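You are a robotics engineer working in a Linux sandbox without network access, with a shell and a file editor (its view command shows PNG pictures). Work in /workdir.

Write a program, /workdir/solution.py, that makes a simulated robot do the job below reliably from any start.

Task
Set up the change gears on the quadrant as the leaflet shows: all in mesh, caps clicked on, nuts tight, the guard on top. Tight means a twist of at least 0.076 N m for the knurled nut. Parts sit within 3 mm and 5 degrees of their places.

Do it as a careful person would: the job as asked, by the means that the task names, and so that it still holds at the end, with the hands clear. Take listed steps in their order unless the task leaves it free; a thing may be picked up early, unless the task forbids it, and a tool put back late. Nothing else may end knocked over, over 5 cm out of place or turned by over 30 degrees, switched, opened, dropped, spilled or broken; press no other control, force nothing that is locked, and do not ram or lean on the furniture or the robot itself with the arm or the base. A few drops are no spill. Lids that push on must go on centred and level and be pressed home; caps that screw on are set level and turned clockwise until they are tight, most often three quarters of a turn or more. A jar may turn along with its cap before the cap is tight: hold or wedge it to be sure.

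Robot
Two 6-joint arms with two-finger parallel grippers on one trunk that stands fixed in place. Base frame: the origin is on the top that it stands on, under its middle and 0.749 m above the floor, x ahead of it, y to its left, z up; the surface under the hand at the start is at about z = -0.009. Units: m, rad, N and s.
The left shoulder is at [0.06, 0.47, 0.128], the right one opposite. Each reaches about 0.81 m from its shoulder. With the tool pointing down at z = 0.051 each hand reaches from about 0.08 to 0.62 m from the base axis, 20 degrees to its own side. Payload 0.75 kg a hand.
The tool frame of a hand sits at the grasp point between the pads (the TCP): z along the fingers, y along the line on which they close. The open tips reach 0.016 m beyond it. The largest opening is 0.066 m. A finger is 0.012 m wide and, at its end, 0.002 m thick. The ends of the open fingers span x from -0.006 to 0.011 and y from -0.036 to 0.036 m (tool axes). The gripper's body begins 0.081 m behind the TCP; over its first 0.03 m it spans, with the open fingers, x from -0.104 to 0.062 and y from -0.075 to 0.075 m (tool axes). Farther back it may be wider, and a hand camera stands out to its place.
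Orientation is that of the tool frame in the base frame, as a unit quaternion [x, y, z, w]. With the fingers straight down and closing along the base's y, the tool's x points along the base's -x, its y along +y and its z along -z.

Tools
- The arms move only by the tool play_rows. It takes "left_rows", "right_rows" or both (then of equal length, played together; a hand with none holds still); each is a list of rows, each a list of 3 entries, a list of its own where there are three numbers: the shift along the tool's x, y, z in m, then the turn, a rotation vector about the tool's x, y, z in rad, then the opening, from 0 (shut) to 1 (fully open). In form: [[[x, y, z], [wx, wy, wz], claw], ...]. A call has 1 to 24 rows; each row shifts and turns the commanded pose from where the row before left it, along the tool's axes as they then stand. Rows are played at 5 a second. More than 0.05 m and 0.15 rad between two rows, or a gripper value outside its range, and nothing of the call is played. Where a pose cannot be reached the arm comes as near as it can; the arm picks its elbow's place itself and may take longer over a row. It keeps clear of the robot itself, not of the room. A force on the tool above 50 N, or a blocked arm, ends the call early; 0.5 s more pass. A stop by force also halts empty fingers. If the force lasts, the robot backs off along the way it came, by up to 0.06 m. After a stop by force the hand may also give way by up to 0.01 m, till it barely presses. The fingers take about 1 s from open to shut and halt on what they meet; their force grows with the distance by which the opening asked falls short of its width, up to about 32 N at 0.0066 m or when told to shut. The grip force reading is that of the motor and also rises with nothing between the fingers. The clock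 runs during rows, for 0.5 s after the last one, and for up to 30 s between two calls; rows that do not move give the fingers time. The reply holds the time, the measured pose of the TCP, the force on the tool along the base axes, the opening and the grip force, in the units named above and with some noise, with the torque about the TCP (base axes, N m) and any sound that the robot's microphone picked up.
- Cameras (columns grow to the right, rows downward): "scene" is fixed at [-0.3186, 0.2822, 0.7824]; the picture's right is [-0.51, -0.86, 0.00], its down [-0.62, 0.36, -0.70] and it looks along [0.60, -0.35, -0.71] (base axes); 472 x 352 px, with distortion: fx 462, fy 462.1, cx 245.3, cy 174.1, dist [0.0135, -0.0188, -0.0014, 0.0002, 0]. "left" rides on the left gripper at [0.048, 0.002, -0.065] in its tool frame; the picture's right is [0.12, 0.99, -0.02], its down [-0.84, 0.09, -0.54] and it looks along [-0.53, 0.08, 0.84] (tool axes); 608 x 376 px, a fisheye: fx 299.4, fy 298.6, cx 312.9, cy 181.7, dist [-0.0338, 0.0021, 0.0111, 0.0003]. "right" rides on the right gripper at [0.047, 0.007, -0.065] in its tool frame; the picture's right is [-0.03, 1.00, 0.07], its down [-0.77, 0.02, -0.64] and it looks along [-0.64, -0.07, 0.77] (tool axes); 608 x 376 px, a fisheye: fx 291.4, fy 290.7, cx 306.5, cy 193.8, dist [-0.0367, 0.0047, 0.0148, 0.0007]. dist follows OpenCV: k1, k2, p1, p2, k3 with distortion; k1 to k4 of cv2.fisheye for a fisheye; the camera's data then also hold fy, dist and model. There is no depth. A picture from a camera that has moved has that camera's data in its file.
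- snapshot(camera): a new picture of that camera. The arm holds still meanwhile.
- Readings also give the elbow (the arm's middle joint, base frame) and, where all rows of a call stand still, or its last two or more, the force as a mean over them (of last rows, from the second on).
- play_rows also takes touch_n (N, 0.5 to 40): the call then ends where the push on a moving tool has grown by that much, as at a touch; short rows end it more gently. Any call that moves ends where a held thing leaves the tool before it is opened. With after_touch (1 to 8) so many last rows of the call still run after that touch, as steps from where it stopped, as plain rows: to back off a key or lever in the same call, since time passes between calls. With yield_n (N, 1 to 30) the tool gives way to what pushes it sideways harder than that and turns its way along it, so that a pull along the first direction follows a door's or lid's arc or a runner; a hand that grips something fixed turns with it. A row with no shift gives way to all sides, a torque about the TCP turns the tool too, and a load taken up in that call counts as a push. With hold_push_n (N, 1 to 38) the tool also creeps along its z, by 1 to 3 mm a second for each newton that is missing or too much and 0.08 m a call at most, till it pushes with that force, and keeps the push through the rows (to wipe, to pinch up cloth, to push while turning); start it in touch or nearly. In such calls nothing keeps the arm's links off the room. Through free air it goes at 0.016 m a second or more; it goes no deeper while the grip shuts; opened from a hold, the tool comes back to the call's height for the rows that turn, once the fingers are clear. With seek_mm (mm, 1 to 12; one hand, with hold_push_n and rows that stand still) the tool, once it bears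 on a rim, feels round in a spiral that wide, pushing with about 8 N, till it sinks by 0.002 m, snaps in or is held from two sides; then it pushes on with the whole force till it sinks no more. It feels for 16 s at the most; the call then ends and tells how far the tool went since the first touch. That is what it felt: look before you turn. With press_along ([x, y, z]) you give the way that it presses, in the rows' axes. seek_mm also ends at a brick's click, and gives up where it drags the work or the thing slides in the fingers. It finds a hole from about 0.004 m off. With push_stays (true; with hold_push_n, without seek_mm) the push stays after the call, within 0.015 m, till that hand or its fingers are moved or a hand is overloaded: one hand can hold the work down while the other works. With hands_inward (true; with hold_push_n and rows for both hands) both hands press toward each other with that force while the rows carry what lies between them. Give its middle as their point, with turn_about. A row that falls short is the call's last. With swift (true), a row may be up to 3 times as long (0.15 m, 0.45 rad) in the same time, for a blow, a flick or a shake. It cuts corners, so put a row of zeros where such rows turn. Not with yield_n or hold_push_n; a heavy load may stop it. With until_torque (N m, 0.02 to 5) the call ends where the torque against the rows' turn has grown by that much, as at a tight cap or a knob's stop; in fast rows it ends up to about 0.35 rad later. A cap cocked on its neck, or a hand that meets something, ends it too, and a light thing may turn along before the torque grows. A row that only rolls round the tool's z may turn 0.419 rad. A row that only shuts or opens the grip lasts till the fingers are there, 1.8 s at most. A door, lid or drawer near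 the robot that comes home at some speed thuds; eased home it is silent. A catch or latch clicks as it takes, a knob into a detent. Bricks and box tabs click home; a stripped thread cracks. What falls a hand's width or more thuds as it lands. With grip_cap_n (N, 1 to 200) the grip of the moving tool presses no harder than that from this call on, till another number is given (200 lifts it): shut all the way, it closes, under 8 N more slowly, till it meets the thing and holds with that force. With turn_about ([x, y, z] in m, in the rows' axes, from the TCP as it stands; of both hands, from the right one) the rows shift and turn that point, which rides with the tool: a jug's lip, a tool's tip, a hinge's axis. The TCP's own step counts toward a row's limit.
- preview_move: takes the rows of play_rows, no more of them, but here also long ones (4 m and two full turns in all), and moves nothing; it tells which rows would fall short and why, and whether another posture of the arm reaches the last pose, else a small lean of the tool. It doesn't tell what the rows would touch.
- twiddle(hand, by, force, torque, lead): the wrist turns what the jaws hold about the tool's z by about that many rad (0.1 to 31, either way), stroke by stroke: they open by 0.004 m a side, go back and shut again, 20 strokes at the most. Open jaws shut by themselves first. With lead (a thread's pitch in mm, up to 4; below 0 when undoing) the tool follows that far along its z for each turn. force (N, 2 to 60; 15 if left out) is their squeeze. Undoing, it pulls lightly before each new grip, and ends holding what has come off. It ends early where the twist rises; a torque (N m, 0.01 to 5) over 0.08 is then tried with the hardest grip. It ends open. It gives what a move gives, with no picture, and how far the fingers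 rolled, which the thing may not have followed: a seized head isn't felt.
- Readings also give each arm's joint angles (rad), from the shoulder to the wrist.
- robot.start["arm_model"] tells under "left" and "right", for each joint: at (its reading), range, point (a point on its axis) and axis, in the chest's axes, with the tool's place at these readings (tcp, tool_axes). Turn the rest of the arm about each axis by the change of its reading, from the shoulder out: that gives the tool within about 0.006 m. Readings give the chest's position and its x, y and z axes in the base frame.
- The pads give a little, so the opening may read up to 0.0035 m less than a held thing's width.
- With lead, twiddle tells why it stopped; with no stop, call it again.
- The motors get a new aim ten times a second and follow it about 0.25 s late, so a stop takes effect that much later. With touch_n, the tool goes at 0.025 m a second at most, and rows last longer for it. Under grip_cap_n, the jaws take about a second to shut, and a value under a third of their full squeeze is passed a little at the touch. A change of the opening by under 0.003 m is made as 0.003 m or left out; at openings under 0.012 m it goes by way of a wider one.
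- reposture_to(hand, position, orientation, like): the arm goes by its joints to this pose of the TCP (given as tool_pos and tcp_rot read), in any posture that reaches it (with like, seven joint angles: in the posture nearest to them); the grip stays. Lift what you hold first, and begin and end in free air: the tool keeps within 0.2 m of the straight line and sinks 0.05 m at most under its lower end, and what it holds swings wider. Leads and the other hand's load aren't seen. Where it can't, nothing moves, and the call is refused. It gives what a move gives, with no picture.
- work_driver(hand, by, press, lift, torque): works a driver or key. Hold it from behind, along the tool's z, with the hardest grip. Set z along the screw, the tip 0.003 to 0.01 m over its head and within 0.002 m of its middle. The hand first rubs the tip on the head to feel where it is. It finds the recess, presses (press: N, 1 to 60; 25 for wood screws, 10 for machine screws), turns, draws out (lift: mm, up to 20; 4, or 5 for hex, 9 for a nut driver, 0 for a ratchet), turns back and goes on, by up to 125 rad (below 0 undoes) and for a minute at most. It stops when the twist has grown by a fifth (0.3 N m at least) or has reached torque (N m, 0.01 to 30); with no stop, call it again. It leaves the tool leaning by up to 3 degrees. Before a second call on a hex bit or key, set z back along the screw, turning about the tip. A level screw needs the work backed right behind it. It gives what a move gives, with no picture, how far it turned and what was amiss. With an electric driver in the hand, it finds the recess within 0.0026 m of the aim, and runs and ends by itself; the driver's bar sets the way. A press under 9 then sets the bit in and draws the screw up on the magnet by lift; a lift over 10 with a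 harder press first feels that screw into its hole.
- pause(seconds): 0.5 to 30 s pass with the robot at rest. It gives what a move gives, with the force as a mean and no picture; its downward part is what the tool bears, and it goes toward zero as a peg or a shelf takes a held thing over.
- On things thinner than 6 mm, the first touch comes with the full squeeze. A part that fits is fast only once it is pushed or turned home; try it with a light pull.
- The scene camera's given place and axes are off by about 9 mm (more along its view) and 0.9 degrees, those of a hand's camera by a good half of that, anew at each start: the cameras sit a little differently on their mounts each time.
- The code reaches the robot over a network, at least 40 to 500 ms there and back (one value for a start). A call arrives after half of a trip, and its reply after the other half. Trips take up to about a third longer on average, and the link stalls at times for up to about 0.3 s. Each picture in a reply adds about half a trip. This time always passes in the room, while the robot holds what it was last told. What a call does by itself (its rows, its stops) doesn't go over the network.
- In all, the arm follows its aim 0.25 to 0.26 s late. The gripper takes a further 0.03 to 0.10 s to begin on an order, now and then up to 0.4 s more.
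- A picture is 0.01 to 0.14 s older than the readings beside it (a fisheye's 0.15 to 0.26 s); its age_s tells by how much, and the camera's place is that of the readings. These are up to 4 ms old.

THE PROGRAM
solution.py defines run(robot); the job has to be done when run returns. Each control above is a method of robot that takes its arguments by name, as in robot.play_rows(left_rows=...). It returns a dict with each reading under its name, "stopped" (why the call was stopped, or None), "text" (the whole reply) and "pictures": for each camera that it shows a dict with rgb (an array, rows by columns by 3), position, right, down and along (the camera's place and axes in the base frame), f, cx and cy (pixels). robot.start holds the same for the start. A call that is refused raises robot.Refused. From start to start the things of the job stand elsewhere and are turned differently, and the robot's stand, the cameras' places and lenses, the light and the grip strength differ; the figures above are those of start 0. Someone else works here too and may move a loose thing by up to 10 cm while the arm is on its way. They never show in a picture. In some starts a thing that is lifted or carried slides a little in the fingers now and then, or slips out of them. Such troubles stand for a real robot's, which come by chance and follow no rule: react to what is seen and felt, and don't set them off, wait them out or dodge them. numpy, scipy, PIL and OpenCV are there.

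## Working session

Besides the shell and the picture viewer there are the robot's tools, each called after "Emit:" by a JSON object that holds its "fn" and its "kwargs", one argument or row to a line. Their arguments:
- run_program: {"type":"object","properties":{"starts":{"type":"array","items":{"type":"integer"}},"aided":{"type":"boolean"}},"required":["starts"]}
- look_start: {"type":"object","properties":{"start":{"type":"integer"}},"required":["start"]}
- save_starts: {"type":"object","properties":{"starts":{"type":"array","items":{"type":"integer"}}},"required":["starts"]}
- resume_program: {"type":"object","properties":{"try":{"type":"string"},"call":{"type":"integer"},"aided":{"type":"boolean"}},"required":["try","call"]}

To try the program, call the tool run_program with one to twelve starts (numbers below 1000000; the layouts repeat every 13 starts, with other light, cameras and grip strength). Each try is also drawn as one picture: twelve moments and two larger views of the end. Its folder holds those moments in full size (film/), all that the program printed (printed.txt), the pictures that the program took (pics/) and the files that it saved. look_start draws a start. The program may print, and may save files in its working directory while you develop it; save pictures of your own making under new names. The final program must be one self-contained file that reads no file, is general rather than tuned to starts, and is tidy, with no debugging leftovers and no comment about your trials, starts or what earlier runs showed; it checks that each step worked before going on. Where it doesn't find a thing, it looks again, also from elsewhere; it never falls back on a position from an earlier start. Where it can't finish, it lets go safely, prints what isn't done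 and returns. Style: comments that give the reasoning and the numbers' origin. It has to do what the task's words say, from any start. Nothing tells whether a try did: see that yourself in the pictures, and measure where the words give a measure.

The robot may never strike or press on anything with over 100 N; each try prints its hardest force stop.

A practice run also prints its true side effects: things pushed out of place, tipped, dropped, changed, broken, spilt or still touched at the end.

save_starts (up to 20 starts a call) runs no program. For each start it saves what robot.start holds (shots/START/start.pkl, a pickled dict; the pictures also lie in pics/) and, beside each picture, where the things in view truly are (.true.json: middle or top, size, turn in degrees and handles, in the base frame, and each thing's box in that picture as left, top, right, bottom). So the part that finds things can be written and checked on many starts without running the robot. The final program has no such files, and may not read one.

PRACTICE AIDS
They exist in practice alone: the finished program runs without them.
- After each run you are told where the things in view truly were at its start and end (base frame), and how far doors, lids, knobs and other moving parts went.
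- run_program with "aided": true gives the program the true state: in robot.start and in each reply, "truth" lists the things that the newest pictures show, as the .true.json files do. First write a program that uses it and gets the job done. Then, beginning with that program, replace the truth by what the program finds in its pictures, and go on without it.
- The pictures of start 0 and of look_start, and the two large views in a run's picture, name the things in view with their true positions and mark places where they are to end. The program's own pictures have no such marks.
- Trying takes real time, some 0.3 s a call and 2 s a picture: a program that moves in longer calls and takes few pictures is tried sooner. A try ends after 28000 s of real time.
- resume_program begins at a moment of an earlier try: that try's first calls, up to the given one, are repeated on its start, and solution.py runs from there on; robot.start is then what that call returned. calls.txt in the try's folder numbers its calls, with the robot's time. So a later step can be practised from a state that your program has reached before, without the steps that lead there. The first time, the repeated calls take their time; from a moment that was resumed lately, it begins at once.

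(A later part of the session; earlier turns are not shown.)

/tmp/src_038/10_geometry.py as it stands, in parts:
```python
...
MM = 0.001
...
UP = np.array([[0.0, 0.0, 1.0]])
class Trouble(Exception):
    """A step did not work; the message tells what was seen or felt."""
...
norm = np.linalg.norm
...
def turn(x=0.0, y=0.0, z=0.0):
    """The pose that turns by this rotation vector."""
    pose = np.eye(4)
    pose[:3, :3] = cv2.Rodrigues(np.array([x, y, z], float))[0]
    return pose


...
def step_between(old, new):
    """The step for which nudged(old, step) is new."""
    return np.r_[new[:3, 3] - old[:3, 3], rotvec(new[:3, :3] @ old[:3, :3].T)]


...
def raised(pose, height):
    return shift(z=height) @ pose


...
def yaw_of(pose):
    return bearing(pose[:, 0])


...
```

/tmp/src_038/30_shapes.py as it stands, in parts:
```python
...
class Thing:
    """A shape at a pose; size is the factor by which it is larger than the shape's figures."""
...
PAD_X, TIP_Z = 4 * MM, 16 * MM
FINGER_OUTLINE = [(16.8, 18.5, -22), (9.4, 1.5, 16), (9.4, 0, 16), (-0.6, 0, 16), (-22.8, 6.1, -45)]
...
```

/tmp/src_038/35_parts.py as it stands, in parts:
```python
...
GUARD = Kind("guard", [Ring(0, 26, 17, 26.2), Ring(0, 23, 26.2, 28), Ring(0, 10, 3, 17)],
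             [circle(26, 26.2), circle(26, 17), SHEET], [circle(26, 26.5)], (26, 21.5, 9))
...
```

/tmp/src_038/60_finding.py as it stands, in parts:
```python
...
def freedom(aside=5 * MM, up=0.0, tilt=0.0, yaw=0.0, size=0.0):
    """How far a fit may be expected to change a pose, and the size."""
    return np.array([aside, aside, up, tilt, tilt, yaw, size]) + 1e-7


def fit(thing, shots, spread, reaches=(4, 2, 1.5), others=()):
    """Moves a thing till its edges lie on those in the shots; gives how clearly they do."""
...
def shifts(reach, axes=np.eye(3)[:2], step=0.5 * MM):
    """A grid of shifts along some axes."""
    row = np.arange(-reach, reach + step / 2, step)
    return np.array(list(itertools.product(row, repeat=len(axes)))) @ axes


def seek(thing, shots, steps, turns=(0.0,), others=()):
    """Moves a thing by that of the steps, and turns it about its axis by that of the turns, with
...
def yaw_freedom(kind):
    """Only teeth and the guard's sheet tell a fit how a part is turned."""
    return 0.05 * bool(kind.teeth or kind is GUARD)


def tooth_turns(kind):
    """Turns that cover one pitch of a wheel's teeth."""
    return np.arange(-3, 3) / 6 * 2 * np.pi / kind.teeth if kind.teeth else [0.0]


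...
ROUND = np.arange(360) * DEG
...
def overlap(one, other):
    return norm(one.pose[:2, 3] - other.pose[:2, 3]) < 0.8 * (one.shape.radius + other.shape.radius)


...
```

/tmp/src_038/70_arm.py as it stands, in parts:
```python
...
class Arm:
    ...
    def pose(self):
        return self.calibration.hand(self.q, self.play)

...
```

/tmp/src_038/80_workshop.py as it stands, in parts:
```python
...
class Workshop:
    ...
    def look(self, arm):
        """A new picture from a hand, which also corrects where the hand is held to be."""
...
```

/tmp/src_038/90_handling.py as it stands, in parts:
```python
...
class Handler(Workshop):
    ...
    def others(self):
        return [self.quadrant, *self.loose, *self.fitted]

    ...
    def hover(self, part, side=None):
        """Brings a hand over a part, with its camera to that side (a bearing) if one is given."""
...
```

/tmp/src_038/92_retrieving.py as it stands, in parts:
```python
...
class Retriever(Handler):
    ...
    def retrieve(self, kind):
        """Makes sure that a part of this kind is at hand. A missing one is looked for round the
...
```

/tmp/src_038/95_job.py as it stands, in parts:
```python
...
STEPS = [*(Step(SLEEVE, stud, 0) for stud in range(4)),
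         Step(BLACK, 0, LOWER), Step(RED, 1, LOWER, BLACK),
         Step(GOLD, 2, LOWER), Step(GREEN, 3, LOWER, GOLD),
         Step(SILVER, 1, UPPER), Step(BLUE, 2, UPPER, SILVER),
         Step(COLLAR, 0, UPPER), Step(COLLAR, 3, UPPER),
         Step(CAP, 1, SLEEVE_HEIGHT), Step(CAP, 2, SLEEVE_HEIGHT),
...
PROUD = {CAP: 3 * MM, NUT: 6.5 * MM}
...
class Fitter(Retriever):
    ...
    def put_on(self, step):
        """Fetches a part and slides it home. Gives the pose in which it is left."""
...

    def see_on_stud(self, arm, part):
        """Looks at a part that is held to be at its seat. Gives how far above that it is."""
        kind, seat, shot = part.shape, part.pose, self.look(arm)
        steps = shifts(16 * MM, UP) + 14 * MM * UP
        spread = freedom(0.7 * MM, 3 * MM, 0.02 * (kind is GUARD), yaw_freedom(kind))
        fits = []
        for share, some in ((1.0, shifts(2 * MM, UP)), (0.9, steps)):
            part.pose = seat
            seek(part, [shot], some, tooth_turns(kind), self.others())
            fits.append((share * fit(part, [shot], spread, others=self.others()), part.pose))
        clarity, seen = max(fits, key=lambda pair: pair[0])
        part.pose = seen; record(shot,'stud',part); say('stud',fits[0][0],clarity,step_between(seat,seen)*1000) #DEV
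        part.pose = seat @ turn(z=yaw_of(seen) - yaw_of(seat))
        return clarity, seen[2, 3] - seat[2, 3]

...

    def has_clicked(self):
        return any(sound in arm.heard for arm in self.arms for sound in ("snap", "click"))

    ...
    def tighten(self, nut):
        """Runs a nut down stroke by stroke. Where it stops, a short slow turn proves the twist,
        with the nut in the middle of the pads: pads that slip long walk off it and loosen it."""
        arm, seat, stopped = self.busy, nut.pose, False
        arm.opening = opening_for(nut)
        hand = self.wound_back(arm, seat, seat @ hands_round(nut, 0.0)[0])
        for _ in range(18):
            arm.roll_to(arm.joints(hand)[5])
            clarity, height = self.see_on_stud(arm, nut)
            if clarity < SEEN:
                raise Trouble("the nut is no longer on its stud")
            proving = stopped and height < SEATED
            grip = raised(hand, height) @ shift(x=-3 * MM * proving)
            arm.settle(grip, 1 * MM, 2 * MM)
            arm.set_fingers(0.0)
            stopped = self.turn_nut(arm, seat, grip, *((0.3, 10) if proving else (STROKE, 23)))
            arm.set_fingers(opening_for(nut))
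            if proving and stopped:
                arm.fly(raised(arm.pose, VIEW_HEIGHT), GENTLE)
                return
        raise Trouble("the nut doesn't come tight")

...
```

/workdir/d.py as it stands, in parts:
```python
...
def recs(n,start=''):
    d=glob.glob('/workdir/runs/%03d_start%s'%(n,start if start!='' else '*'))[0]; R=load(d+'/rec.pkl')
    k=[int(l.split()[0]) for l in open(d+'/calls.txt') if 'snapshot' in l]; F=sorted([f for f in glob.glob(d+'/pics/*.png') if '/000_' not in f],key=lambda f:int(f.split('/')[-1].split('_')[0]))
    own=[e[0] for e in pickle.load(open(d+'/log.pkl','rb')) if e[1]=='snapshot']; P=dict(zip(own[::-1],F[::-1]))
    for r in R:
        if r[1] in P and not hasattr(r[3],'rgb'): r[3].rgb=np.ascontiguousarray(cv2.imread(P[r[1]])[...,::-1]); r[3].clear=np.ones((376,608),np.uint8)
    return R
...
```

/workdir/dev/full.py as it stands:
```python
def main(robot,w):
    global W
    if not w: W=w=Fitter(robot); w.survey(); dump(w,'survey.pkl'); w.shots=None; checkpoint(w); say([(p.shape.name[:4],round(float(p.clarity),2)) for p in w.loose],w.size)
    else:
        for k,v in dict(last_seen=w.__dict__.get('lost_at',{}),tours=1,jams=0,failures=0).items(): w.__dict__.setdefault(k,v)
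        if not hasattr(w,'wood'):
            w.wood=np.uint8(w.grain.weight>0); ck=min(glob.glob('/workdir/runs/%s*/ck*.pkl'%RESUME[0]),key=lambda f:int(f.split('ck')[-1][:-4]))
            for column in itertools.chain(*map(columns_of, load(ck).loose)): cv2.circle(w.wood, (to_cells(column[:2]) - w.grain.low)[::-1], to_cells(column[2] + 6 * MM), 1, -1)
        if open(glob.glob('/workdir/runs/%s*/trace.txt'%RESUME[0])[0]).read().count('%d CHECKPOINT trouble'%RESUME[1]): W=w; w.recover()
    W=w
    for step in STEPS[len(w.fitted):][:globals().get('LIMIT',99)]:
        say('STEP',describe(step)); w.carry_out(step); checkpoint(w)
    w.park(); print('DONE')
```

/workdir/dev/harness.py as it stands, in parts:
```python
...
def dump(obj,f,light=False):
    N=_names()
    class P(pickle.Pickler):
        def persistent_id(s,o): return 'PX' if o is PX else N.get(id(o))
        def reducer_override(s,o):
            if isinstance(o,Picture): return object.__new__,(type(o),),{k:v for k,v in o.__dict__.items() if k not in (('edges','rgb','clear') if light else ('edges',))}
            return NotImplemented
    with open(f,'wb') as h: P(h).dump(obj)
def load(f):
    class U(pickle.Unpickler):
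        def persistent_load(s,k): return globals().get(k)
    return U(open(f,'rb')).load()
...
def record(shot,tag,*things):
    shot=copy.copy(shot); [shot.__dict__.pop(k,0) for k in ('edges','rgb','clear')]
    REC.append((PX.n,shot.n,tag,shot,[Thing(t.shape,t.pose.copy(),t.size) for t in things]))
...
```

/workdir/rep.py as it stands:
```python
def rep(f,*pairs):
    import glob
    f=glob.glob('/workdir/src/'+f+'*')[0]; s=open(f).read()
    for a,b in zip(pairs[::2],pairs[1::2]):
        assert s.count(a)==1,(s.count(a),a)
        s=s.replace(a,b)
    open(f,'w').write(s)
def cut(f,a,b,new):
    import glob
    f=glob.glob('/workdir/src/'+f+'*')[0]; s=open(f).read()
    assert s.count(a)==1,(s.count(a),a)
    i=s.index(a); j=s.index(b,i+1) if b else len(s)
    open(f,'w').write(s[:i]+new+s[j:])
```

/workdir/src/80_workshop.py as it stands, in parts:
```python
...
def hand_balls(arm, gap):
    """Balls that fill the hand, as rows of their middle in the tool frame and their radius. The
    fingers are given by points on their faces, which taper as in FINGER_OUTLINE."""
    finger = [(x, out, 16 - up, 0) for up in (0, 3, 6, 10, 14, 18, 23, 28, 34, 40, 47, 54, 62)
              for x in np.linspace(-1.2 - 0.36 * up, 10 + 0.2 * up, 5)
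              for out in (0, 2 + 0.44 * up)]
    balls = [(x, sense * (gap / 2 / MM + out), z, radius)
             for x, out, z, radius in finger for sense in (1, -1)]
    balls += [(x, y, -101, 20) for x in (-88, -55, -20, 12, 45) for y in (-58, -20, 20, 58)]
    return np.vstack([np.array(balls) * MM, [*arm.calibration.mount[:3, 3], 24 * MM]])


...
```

View /workdir/v/a.png

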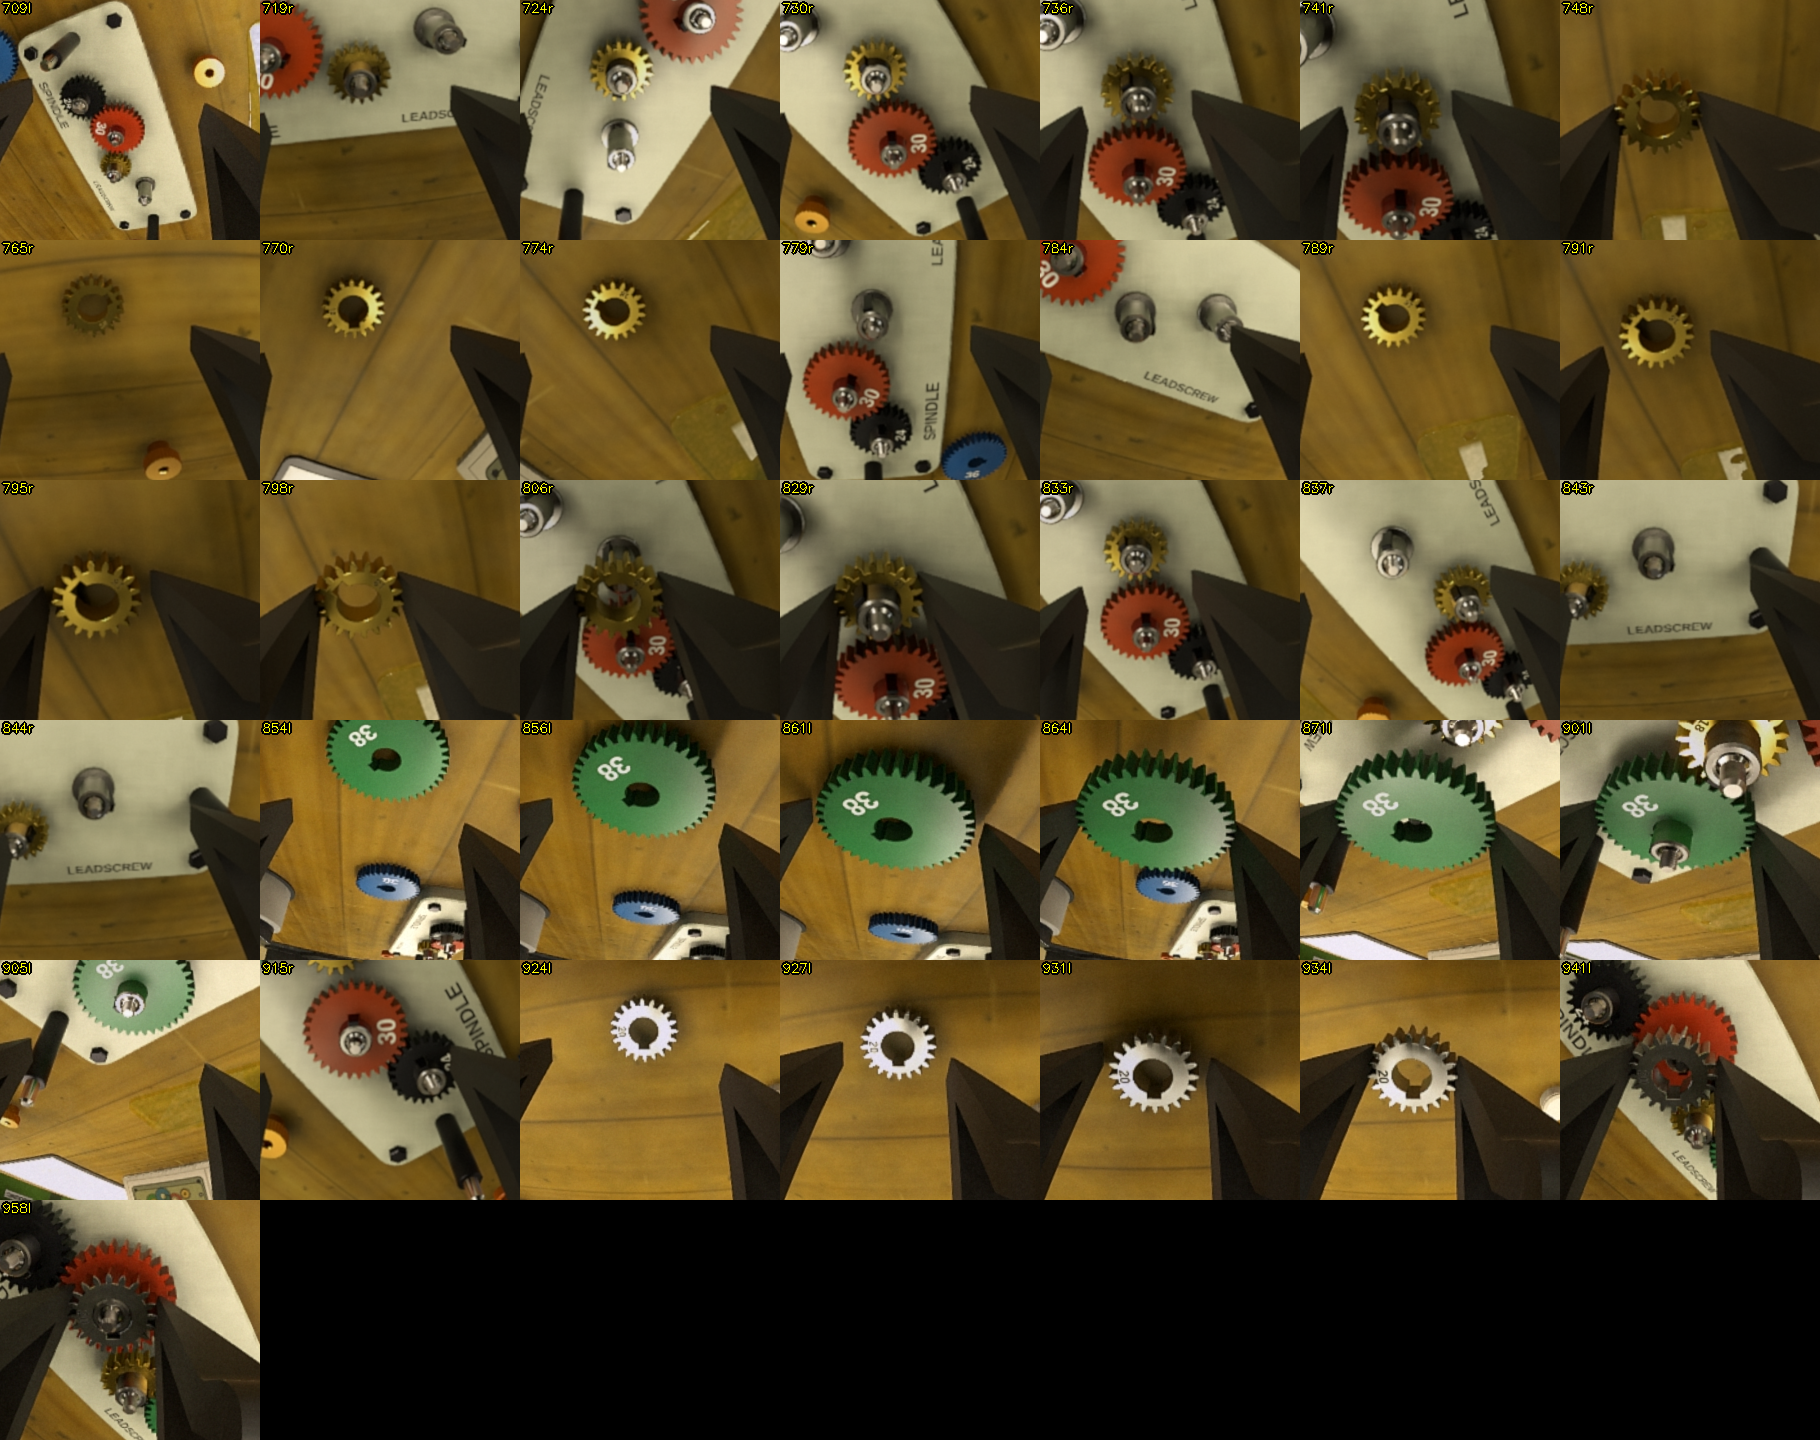

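```bash
cd /workdir && ./pp 38 54 576 628 8 c; cp v/a.png v/b.png; ./pp 38 54 1540 1712 6; python - <<'E'
import cv2,numpy as np
a=cv2.imread('v/a.png');b=cv2.imread('v/b.png');b=cv2.resize(b,(a.shape[1],int(b.shape[0]*a.shape[1]/b.shape[1])))
cv2.imwrite('v/a.png',np.vstack([b,a]))
E
```

```text
9
19
```

View /workdir/v/a.png

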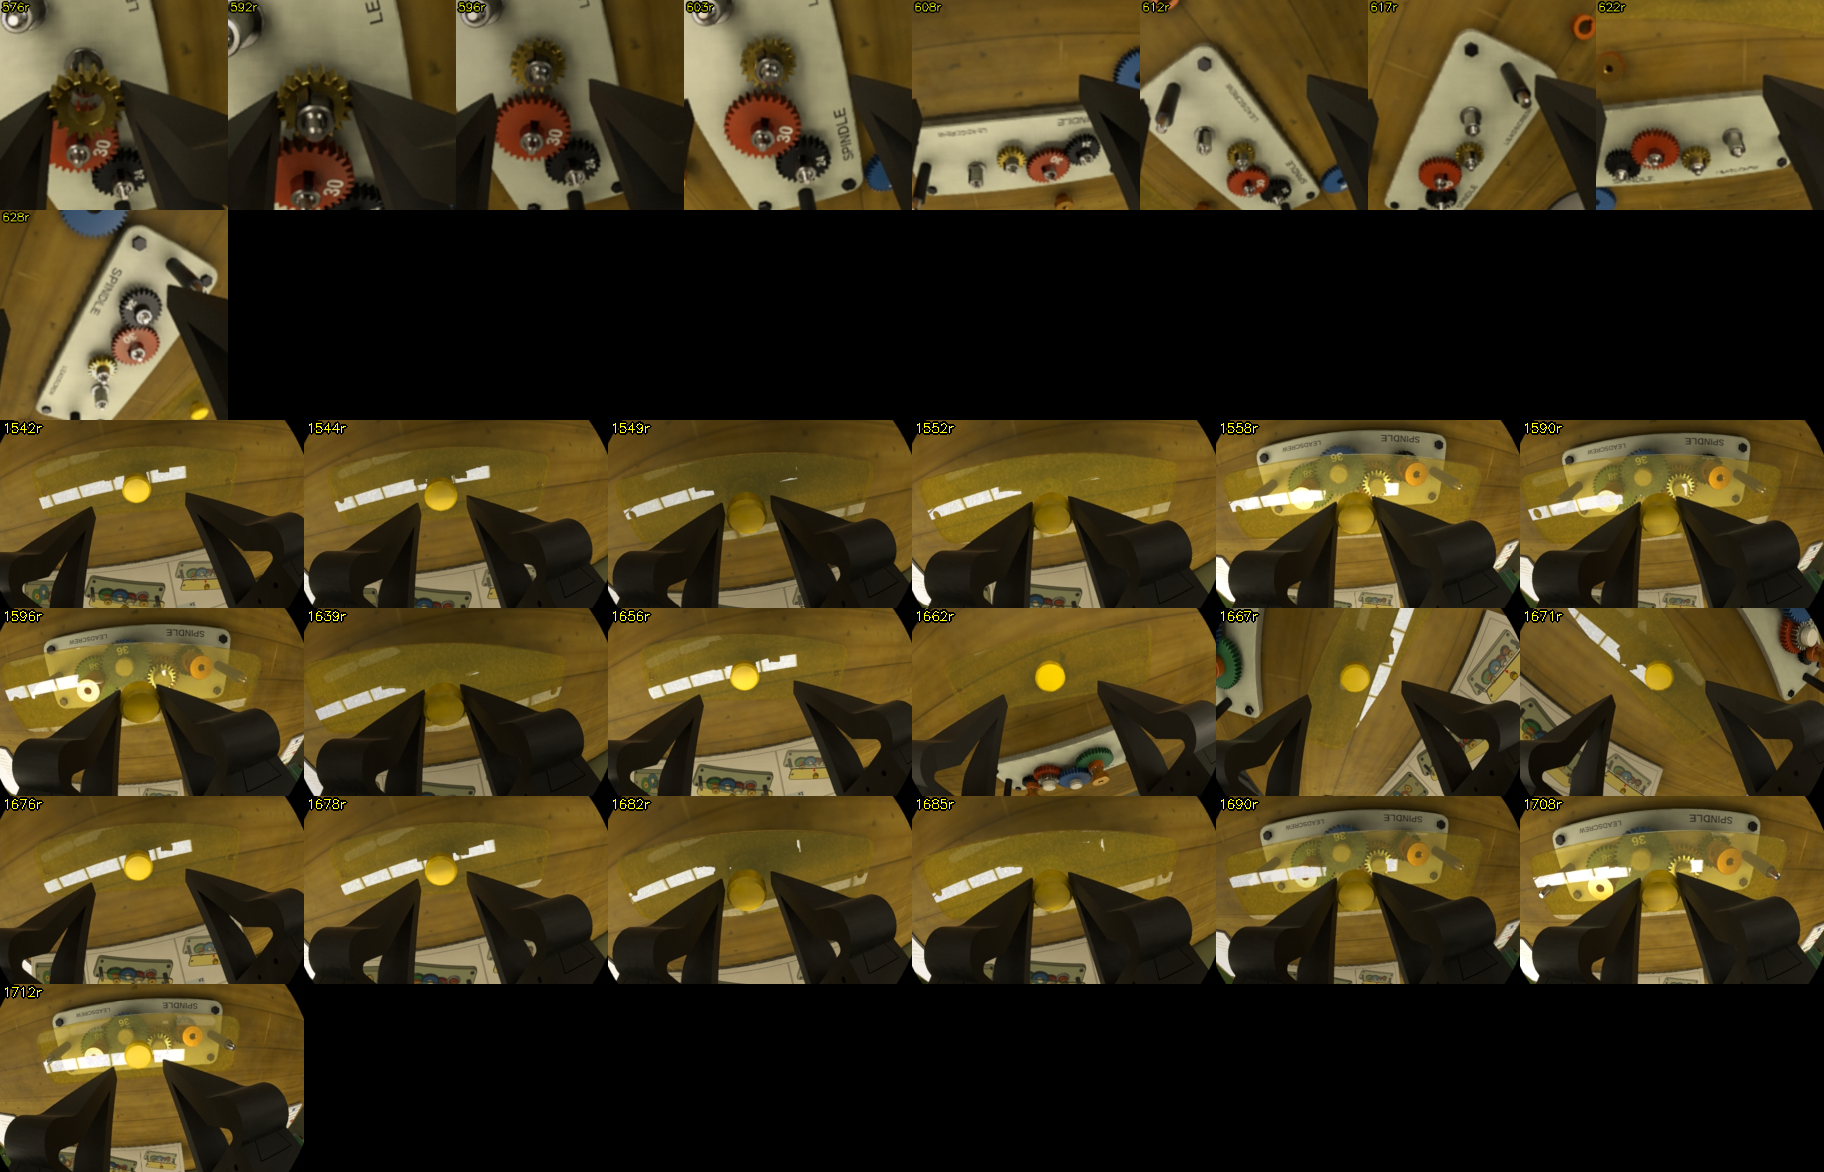

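Emit:
{"fn": "save_starts", "kwargs": {
  "starts": [100,101,102,103,104,105,106,107,108,109,110,111,112,113,114,115,116,117,118,119]
}}

```text
shots/100: start.pkl, pics/000_scene.true.json, pics/000_right.true.json, pics/000_left.true.json
shots/101: start.pkl, pics/000_scene.true.json, pics/000_right.true.json, pics/000_left.true.json
shots/102: start.pkl, pics/000_scene.true.json, pics/000_right.true.json, pics/000_left.true.json
shots/103: start.pkl, pics/000_scene.true.json, pics/000_right.true.json, pics/000_left.true.json
shots/104: start.pkl, pics/000_scene.true.json, pics/000_right.true.json, pics/000_left.true.json
shots/105: start.pkl, pics/000_scene.true.json, pics/000_right.true.json, pics/000_left.true.json
shots/106: start.pkl, pics/000_scene.true.json, pics/000_right.true.json, pics/000_left.true.json
shots/107: start.pkl, pics/000_scene.true.json, pics/000_right.true.json, pics/000_left.true.json
shots/108: start.pkl, pics/000_scene.true.json, pics/000_right.true.json, pics/000_left.true.json
shots/109: start.pkl, pics/000_scene.true.json, pics/000_right.true.json, pics/000_left.true.json
shots/110: start.pkl, pics/000_scene.true.json, pics/000_right.true.json, pics/000_left.true.json
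shots/111: start.pkl, pics/000_scene.true.json, pics/000_right.true.json, pics/000_left.true.json
shots/112: start.pkl, pics/000_scene.true.json, pics/000_right.true.json, pics/000_left.true.json
shots/113: start.pkl, pics/000_scene.true.json, pics/000_right.true.json, pics/000_left.true.json
shots/114: start.pkl, pics/000_scene.true.json, pics/000_right.true.json, pics/000_left.true.json
shots/115: start.pkl, pics/000_scene.true.json, pics/000_right.true.json, pics/000_left.true.json
shots/116: start.pkl, pics/000_scene.true.json, pics/000_right.true.json, pics/000_left.true.json
shots/117: start.pkl, pics/000_scene.true.json, pics/000_right.true.json, pics/000_left.true.json
shots/118: start.pkl, pics/000_scene.true.json, pics/000_right.true.json, pics/000_left.true.json
shots/119: start.pkl, pics/000_scene.true.json, pics/000_right.true.json, pics/000_left.true.json
```

```bash
cd /workdir && cat > dev/seat.py <<'E'
exec(open('d.py').read())
# clarity of see_on_stud for absent (next step's part) and present parts, in all hover shots over the quadrant
out=collections.defaultdict(list)
for d in sorted(glob.glob(sys.argv[1]))[int(sys.argv[2])::2]:
    n,s=int(d.split('/')[-1][:3]),int(d.split('start')[-1])
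    R=recs(n,s); cks=sorted(int(f.split('ck')[-1][:-4]) for f in glob.glob(d+'/ck*.pkl'))
    W={}
    for _,k,tag,x,T in R:
        if tag not in('key','stud') or not hasattr(x,'rgb'): continue
        c=[c for c in cks if c<k]
        if not c: continue
        c=max(c)
        if c not in W: W={c:load(d+'/ck%d.pkl'%c)}
        w=W[c]; w.look=lambda arm:x; i=len(w.fitted)
        if T[0].pose[2,3]<.01 or i>16: continue
        for j,st in enumerate(STEPS):
            seat=w.seat(st)
            if norm(seat[:2,3]-T[0].pose[:2,3])>.045 and st.kind is not GUARD: continue
            done=i+(tag=='stud')
            below=[m for m in range(j) if STEPS[m].stud==st.stud]; above=[m for m in range(j+1,17) if STEPS[m].stud==st.stud]
            if any(m>=done for m in below) or any(m<done for m in above) or (done==17 and j<16) or (st.kind is GUARD and done<16): continue
            keep=w.fitted; w.fitted=[p for m,p in enumerate(keep) if m!=j]
            cl,h=w.see_on_stud(None,Thing(st.kind,seat,w.size)) if 0 else (lambda: (globals().__setitem__('say',lambda *a:0),globals().__setitem__('record',lambda *a:0),w.see_on_stud(None,Thing(st.kind,seat,w.size)))[2])()
            w.fitted=keep
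            out[st.kind.name,j<done].append((round(float(cl),2),round(h*1000),s,k))
pickle.dump(dict(out),open('/tmp/seat%s.pkl'%sys.argv[2],'wb'))
E
(python dev/seat.py 'runs/03[26]_start*' 0 & python dev/seat.py 'runs/03[26]_start*' 1; wait); python - <<'E'
import pickle,numpy as np,collections
o=collections.defaultdict(list)
for i in (0,1):
    for k,v in pickle.load(open('/tmp/seat%d.pkl'%i,'rb')).items(): o[k]+=v
for k in sorted(o):
    v=sorted(o[k]); print(k,len(v),np.percentile([a[0] for a in v],[0,5,50,95,100]).round(2),[a[:2] for a in (v[:3] if k[1] else v[-4:])])
E
```

```text
('black wheel', False) 32 [0.02 0.02 0.1  0.16 0.19] [(0.15, 10), (0.16, 11), (0.17, 11), (0.19, 11)]
('black wheel', True) 51 [0.14 0.22 0.38 0.62 0.69] [(0.14, -2), (0.22, -2), (0.22, -1)]
('blue wheel', False) 55 [0.05 0.08 0.12 0.21 0.25] [(0.2, 0), (0.22, 0), (0.23, 0), (0.25, 0)]
('blue wheel', True) 39 [0.35 0.4  0.5  0.59 0.62] [(0.35, 0), (0.36, -1), (0.4, -1)]
('cap', False) 82 [0.01 0.02 0.07 0.16 0.31] [(0.21, -2), (0.21, 1), (0.25, 6), (0.31, 0)]
('cap', True) 135 [0.   0.   0.59 0.7  0.74] [(0.0, -2), (0.0, -2), (0.0, -2)]
('collar', False) 91 [0.05 0.07 0.14 0.22 0.26] [(0.23, -2), (0.24, 0), (0.25, -2), (0.26, -2)]
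('collar', True) 39 [0.3  0.38 0.51 0.62 0.65] [(0.3, -2), (0.31, -2), (0.39, -1)]
('gold wheel', False) 47 [0.02 0.06 0.12 0.18 0.22] [(0.17, 10), (0.18, 10), (0.18, 11), (0.22, 9)]
('gold wheel', True) 55 [0.09 0.25 0.42 0.67 0.69] [(0.09, 1), (0.24, 0), (0.25, -2)]
('green wheel', False) 35 [0.04 0.05 0.07 0.13 0.16] [(0.13, 10), (0.13, 11), (0.14, 10), (0.16, 9)]
('green wheel', True) 40 [0.29 0.34 0.5  0.61 0.64] [(0.29, 0), (0.32, 1), (0.34, 0)]
('guard', False) 49 [0.04 0.06 0.15 0.18 0.19] [(0.18, -1), (0.18, 1), (0.18, 22), (0.19, -2)]
('guard', True) 6 [0.37 0.38 0.42 0.47 0.47] [(0.37, 1), (0.39, 0), (0.39, 1)]
('nut', False) 39 [0.   0.03 0.09 0.18 0.21] [(0.17, 11), (0.18, -2), (0.19, 6), (0.21, 13)]
('nut', True) 98 [0.37 0.41 0.5  0.59 0.64] [(0.37, 7), (0.38, 6), (0.39, 5)]
('red wheel', False) 52 [0.05 0.05 0.08 0.14 0.15] [(0.14, 10), (0.14, 10), (0.15, 10), (0.15, 11)]
('red wheel', True) 33 [0.35 0.44 0.55 0.63 0.63] [(0.35, -1), (0.43, 0), (0.44, -1)]
('silver wheel', False) 33 [0.08 0.09 0.15 0.21 0.22] [(0.19, 2), (0.21, -1), (0.21, 0), (0.22, 0)]
('silver wheel', True) 43 [0.34 0.38 0.51 0.64 0.68] [(0.34, -2), (0.37, 1), (0.38, -2)]
('sleeve', False) 30 [0.   0.03 0.06 0.11 0.11] [(0.09, -2), (0.11, -2), (0.11, -2), (0.11, 8)]
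('sleeve', True) 166 [0.29 0.36 0.51 0.62 0.64] [(0.29, -1), (0.31, -1), (0.31, 2)]
```

```bash
cd /workdir && cat > /tmp/e.py <<'E'
from rep import *
cut('95','''    def see_on_stud(self, arm, part):''','''    def has_clicked(self):''','''    def see_on_stud(self, arm, seated):
        """Looks at a part that is held to be at its seat. Gives how clearly it shows, how far above
        the seat, and how it is turned."""
        part, kind, seat, shot = copy.copy(seated), seated.shape, seated.pose, self.look(arm)
        steps = shifts(16 * MM, UP) + 14 * MM * UP
        spread = freedom(0.7 * MM, 3 * MM, 0.02 * (kind is GUARD), yaw_freedom(kind))
        fits = []
        for share, some in ((1.0, shifts(2 * MM, UP)), (0.9, steps)):
            part.pose = seat
            seek(part, [shot], some, tooth_turns(kind), self.others())
            fits.append((share * fit(part, [shot], spread, others=self.others()), part.pose))
        clarity, seen = max(fits, key=lambda pair: pair[0])
        part.pose = seen; record(shot,'stud',part); say('stud',fits[0][0],clarity,step_between(seat,seen)*1000) #DEV
        return clarity, seen[2, 3] - seat[2, 3], yaw_of(seen) - yaw_of(seat)

    def is_seated(self, part):
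        """Whether a part shows at its seat. One that hangs above it counts as a loose one again."""
        looks = [self.see_on_stud(self.busy, part)]
        # From one side, an empty seat may look as much like a part (0.3) as a dark wheel does.
        if looks[0][0] < 0.35:
            looks += [self.see_on_stud(self.hover(part, side), part)
                      for side in yaw_of(self.busy.pose) + ROUND[120::120]]
        shows, (_, height, yaw) = np.mean(looks, 0)[0] > 0.25, max(looks)
        part.pose = part.pose @ turn(z=yaw)
        self.last_seen[part.shape] = part.pose[:2, 3]
        self.loose = [other for other in self.loose if not overlap(part, other)]
        hangs = height > PROUD.get(part.shape, 0) + 3.5 * MM
        if shows and hangs:
            self.loose.append(Thing(part.shape, raised(part.pose, height), part.size))
        return shows and not hangs

    def mount(self, step):
        """Gets a part onto its stud and sees that it is there."""
        part = Thing(step.kind, self.seat(step), self.size)
        # The last try may have left one there, or one that slipped out has fallen into place.
        if norm(self.last_seen.get(step.kind, np.inf) - part.pose[:2, 3]) < 0.02:
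            self.hover(part)
            if self.is_seated(part):
                return part
        self.retrieve(step.kind)
        part.pose = self.put_on(step)
        if not self.is_seated(part):
            raise Trouble("it isn't seen in its place")
        return part

''')
rep('80','''    """Balls that fill the hand, as rows of their middle in the tool frame and their radius. The
    fingers are given by points on their faces, which taper as in FINGER_OUTLINE."""
''','''    """Balls that fill the hand and its camera's view of the fingertips, as rows of their middle in
    the tool frame and their radius. The fingers are given by points on their faces, which taper as
    in FINGER_OUTLINE."""
''','''    return np.vstack([np.array(balls) * MM, [*arm.calibration.mount[:3, 3], 24 * MM]])
''','''    eye = arm.calibration.mount[:3, 3]
    view = np.linspace([*eye, 0], [PAD_X, 0, TIP_Z, 6 * MM], 12)[3:8]
    return np.vstack([np.array(balls) * MM, [*eye, 24 * MM], view])
''')
E
PYTHONPATH=. python /tmp/e.py; grep -n "def has_clicked" -B3 src/95_job.py; sed -i 's/clarity, height = self.see_on_stud(arm, nut)/clarity, height, _ = self.see_on_stud(arm, nut)/' src/95_job.py
cat > dev/harsh.py <<'E'
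import glob,cv2,numpy as np,re,sys
rows=[]
for d in glob.glob('shots/*')+glob.glob('runs/038_*'):
    s=int(re.findall(r'\d+',d)[-1]); r=[s]
    for c in ('left','right'):
        im=cv2.imread(d+'/pics/000_%s.png'%c)[:170,130:480].astype(np.float32); g=im.mean(2)
        med=np.median(im.reshape(-1,3),0)
        a=cv2.GaussianBlur(g,(0,0),.6); b=cv2.GaussianBlur(g,(0,0),2)
        ga,gb=[cv2.magnitude(cv2.Sobel(x,-1,1,0),cv2.Sobel(x,-1,0,1)) for x in (a,b)]
        r+=[med.mean(),med[0]/med[2],np.percentile(ga,99.5)/np.percentile(gb,99.5),np.median(abs(g-cv2.GaussianBlur(g,(0,0),1.2)))*1.6]
    rows.append(r)
R=np.array(rows); np.set_printoptions(suppress=True,precision=2,linewidth=200)
for k,n in enumerate(['bright','b/r','sharp','noise']):
    v=np.r_[R[:,1+k],R[:,5+k]]; lab=['%dl'%s for s in R[:,0]]+['%dr'%s for s in R[:,0]]; o=v.argsort()
    print(n,'med %.2f'%np.median(v),'| low',' '.join('%s:%.2f'%(lab[i],v[i]) for i in o[:9]),'| high',' '.join('%s:%.2f'%(lab[i],v[i]) for i in o[-7:]))
print(R[R[:,0]==54])
E
python dev/harsh.py
```

```text
179-            raise Trouble("it isn't seen in its place")
180-        return part
181-
182:    def has_clicked(self):
bright med 121.50 | low 54l:86.00 105r:92.00 101r:92.33 105l:92.67 36l:94.33 39r:94.67 39l:94.67 56r:94.67 22l:95.00 | high 106l:164.00 19r:164.00 25r:164.00 10r:166.33 5l:177.33 5r:192.33 52r:193.00
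b/r med 0.46 | low 1l:0.20 105r:0.24 54l:0.25 1r:0.26 56r:0.28 25l:0.28 36l:0.30 54r:0.30 53r:0.31 | high 114r:0.59 0r:0.60 116r:0.61 115r:0.61 111r:0.62 116l:0.65 111l:0.65
sharp med 1.99 | low 35l:1.35 12l:1.43 15l:1.47 116l:1.50 9l:1.52 113r:1.53 54l:1.54 103l:1.55 28l:1.59 | high 26r:2.30 2r:2.33 11r:2.33 27r:2.34 13r:2.35 1r:2.40 109l:2.49
noise med 1.63 | low 15l:0.82 32l:1.01 6l:1.03 103l:1.03 13l:1.06 115l:1.06 105l:1.07 1l:1.08 38r:1.09 | high 11r:2.60 6r:2.63 107r:2.64 117r:2.72 111l:2.76 7l:2.79 118l:2.86
[[ 54.    86.     0.25   1.54   1.56 105.33   0.3    1.96   1.24]]
```

```bash
cd /workdir && ./mk dev/full.py && cat sm && cat tr && cat tl
```

```text
#!/usr/bin/env python3
import sys,glob,re
def nums(s): return [float(x) for x in re.findall(r'-?\d+\.?\d*(?:e-?\d+)?',s)]
only='-b' in sys.argv; A=[a for a in sys.argv[1:] if a!='-b']
for d in sorted(glob.glob('/workdir/runs/%03d_start%s'%(int(A[0]),A[1] if len(A)>1 else '*')),key=lambda d:int(d.split('start')[1])):
    print('==',d.split('/')[-1]); S=[]
    for l in open(d+'/trace.txt'):
        p=l.split()
        if len(p)<2 or not p[0].isdigit(): continue
        n,t,r=int(p[0]),p[1],' '.join(p[2:])
        if t=='STEP': S.append(dict(n=n,name=p[2][:4]+p[-1][:1],ev=[],F=0,end=n,bad=0,cl=1))
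        if not S: continue
        s=S[-1]; s['end']=n; e=s['ev']
        if t=='PLAN': v=nums(r); e.append('%s%.0f'%('L' if 'left' in r else 'R',v[0])+('/%d'%round(v[1]) if v[1]>1 else ''))
        if t=='key': e.append('k%.0f'%(nums(r)[0]*100))
        if t=='down': v=nums(r); s['F']=max(s['F'],v[-1]); last=v
        if t in('examine','held'): s['cl']=min(s['cl'],nums(r)[t=='held'])
        if t=='STIR': e.append('S@%.0f'%last[3]); s['bad']=1
        if t in('RETRY','TROUBLE'): e.append('%s%d(%s)'%(t[:2],n,r.replace('the ','')[-28:])); s['bad']=1
        if t=='stud': v=nums(r); e.append('z%.0f'%v[4]+('?%.0f'%(v[1]*100) if v[1]<.48 else ''))
        if t in('stock','NOTE'): e.append('%s%d'%(t,n) if t=='stock' else '<%d %s>'%(n,r)); s['bad']=1
        if t=='!' and 'force on the tool passed' in r: e.append('FORCE%d'%n); s['bad']=1
    for s in S:
        if s['bad'] or not only or s is S[-1]: print(s['n'],s['name'],'n%d F%.0f c%.0f'%(s['end']-s['n'],s['F'],s['cl']*100),*s['ev'])
#!/bin/bash
cat /workdir/runs/$(printf %03d $1)_start${2:-*}/trace.txt | sed 's/  */ /g; s/\[ /[/g; s/ \]/]/g'
#!/bin/bash
# usage: tl run start from to
/workdir/tr $1 $2 | awk -v a=$3 -v b=$4 '$1+0>=a && $1+0<=b' | grep -v preview | cut -c1-${5:-130}
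```

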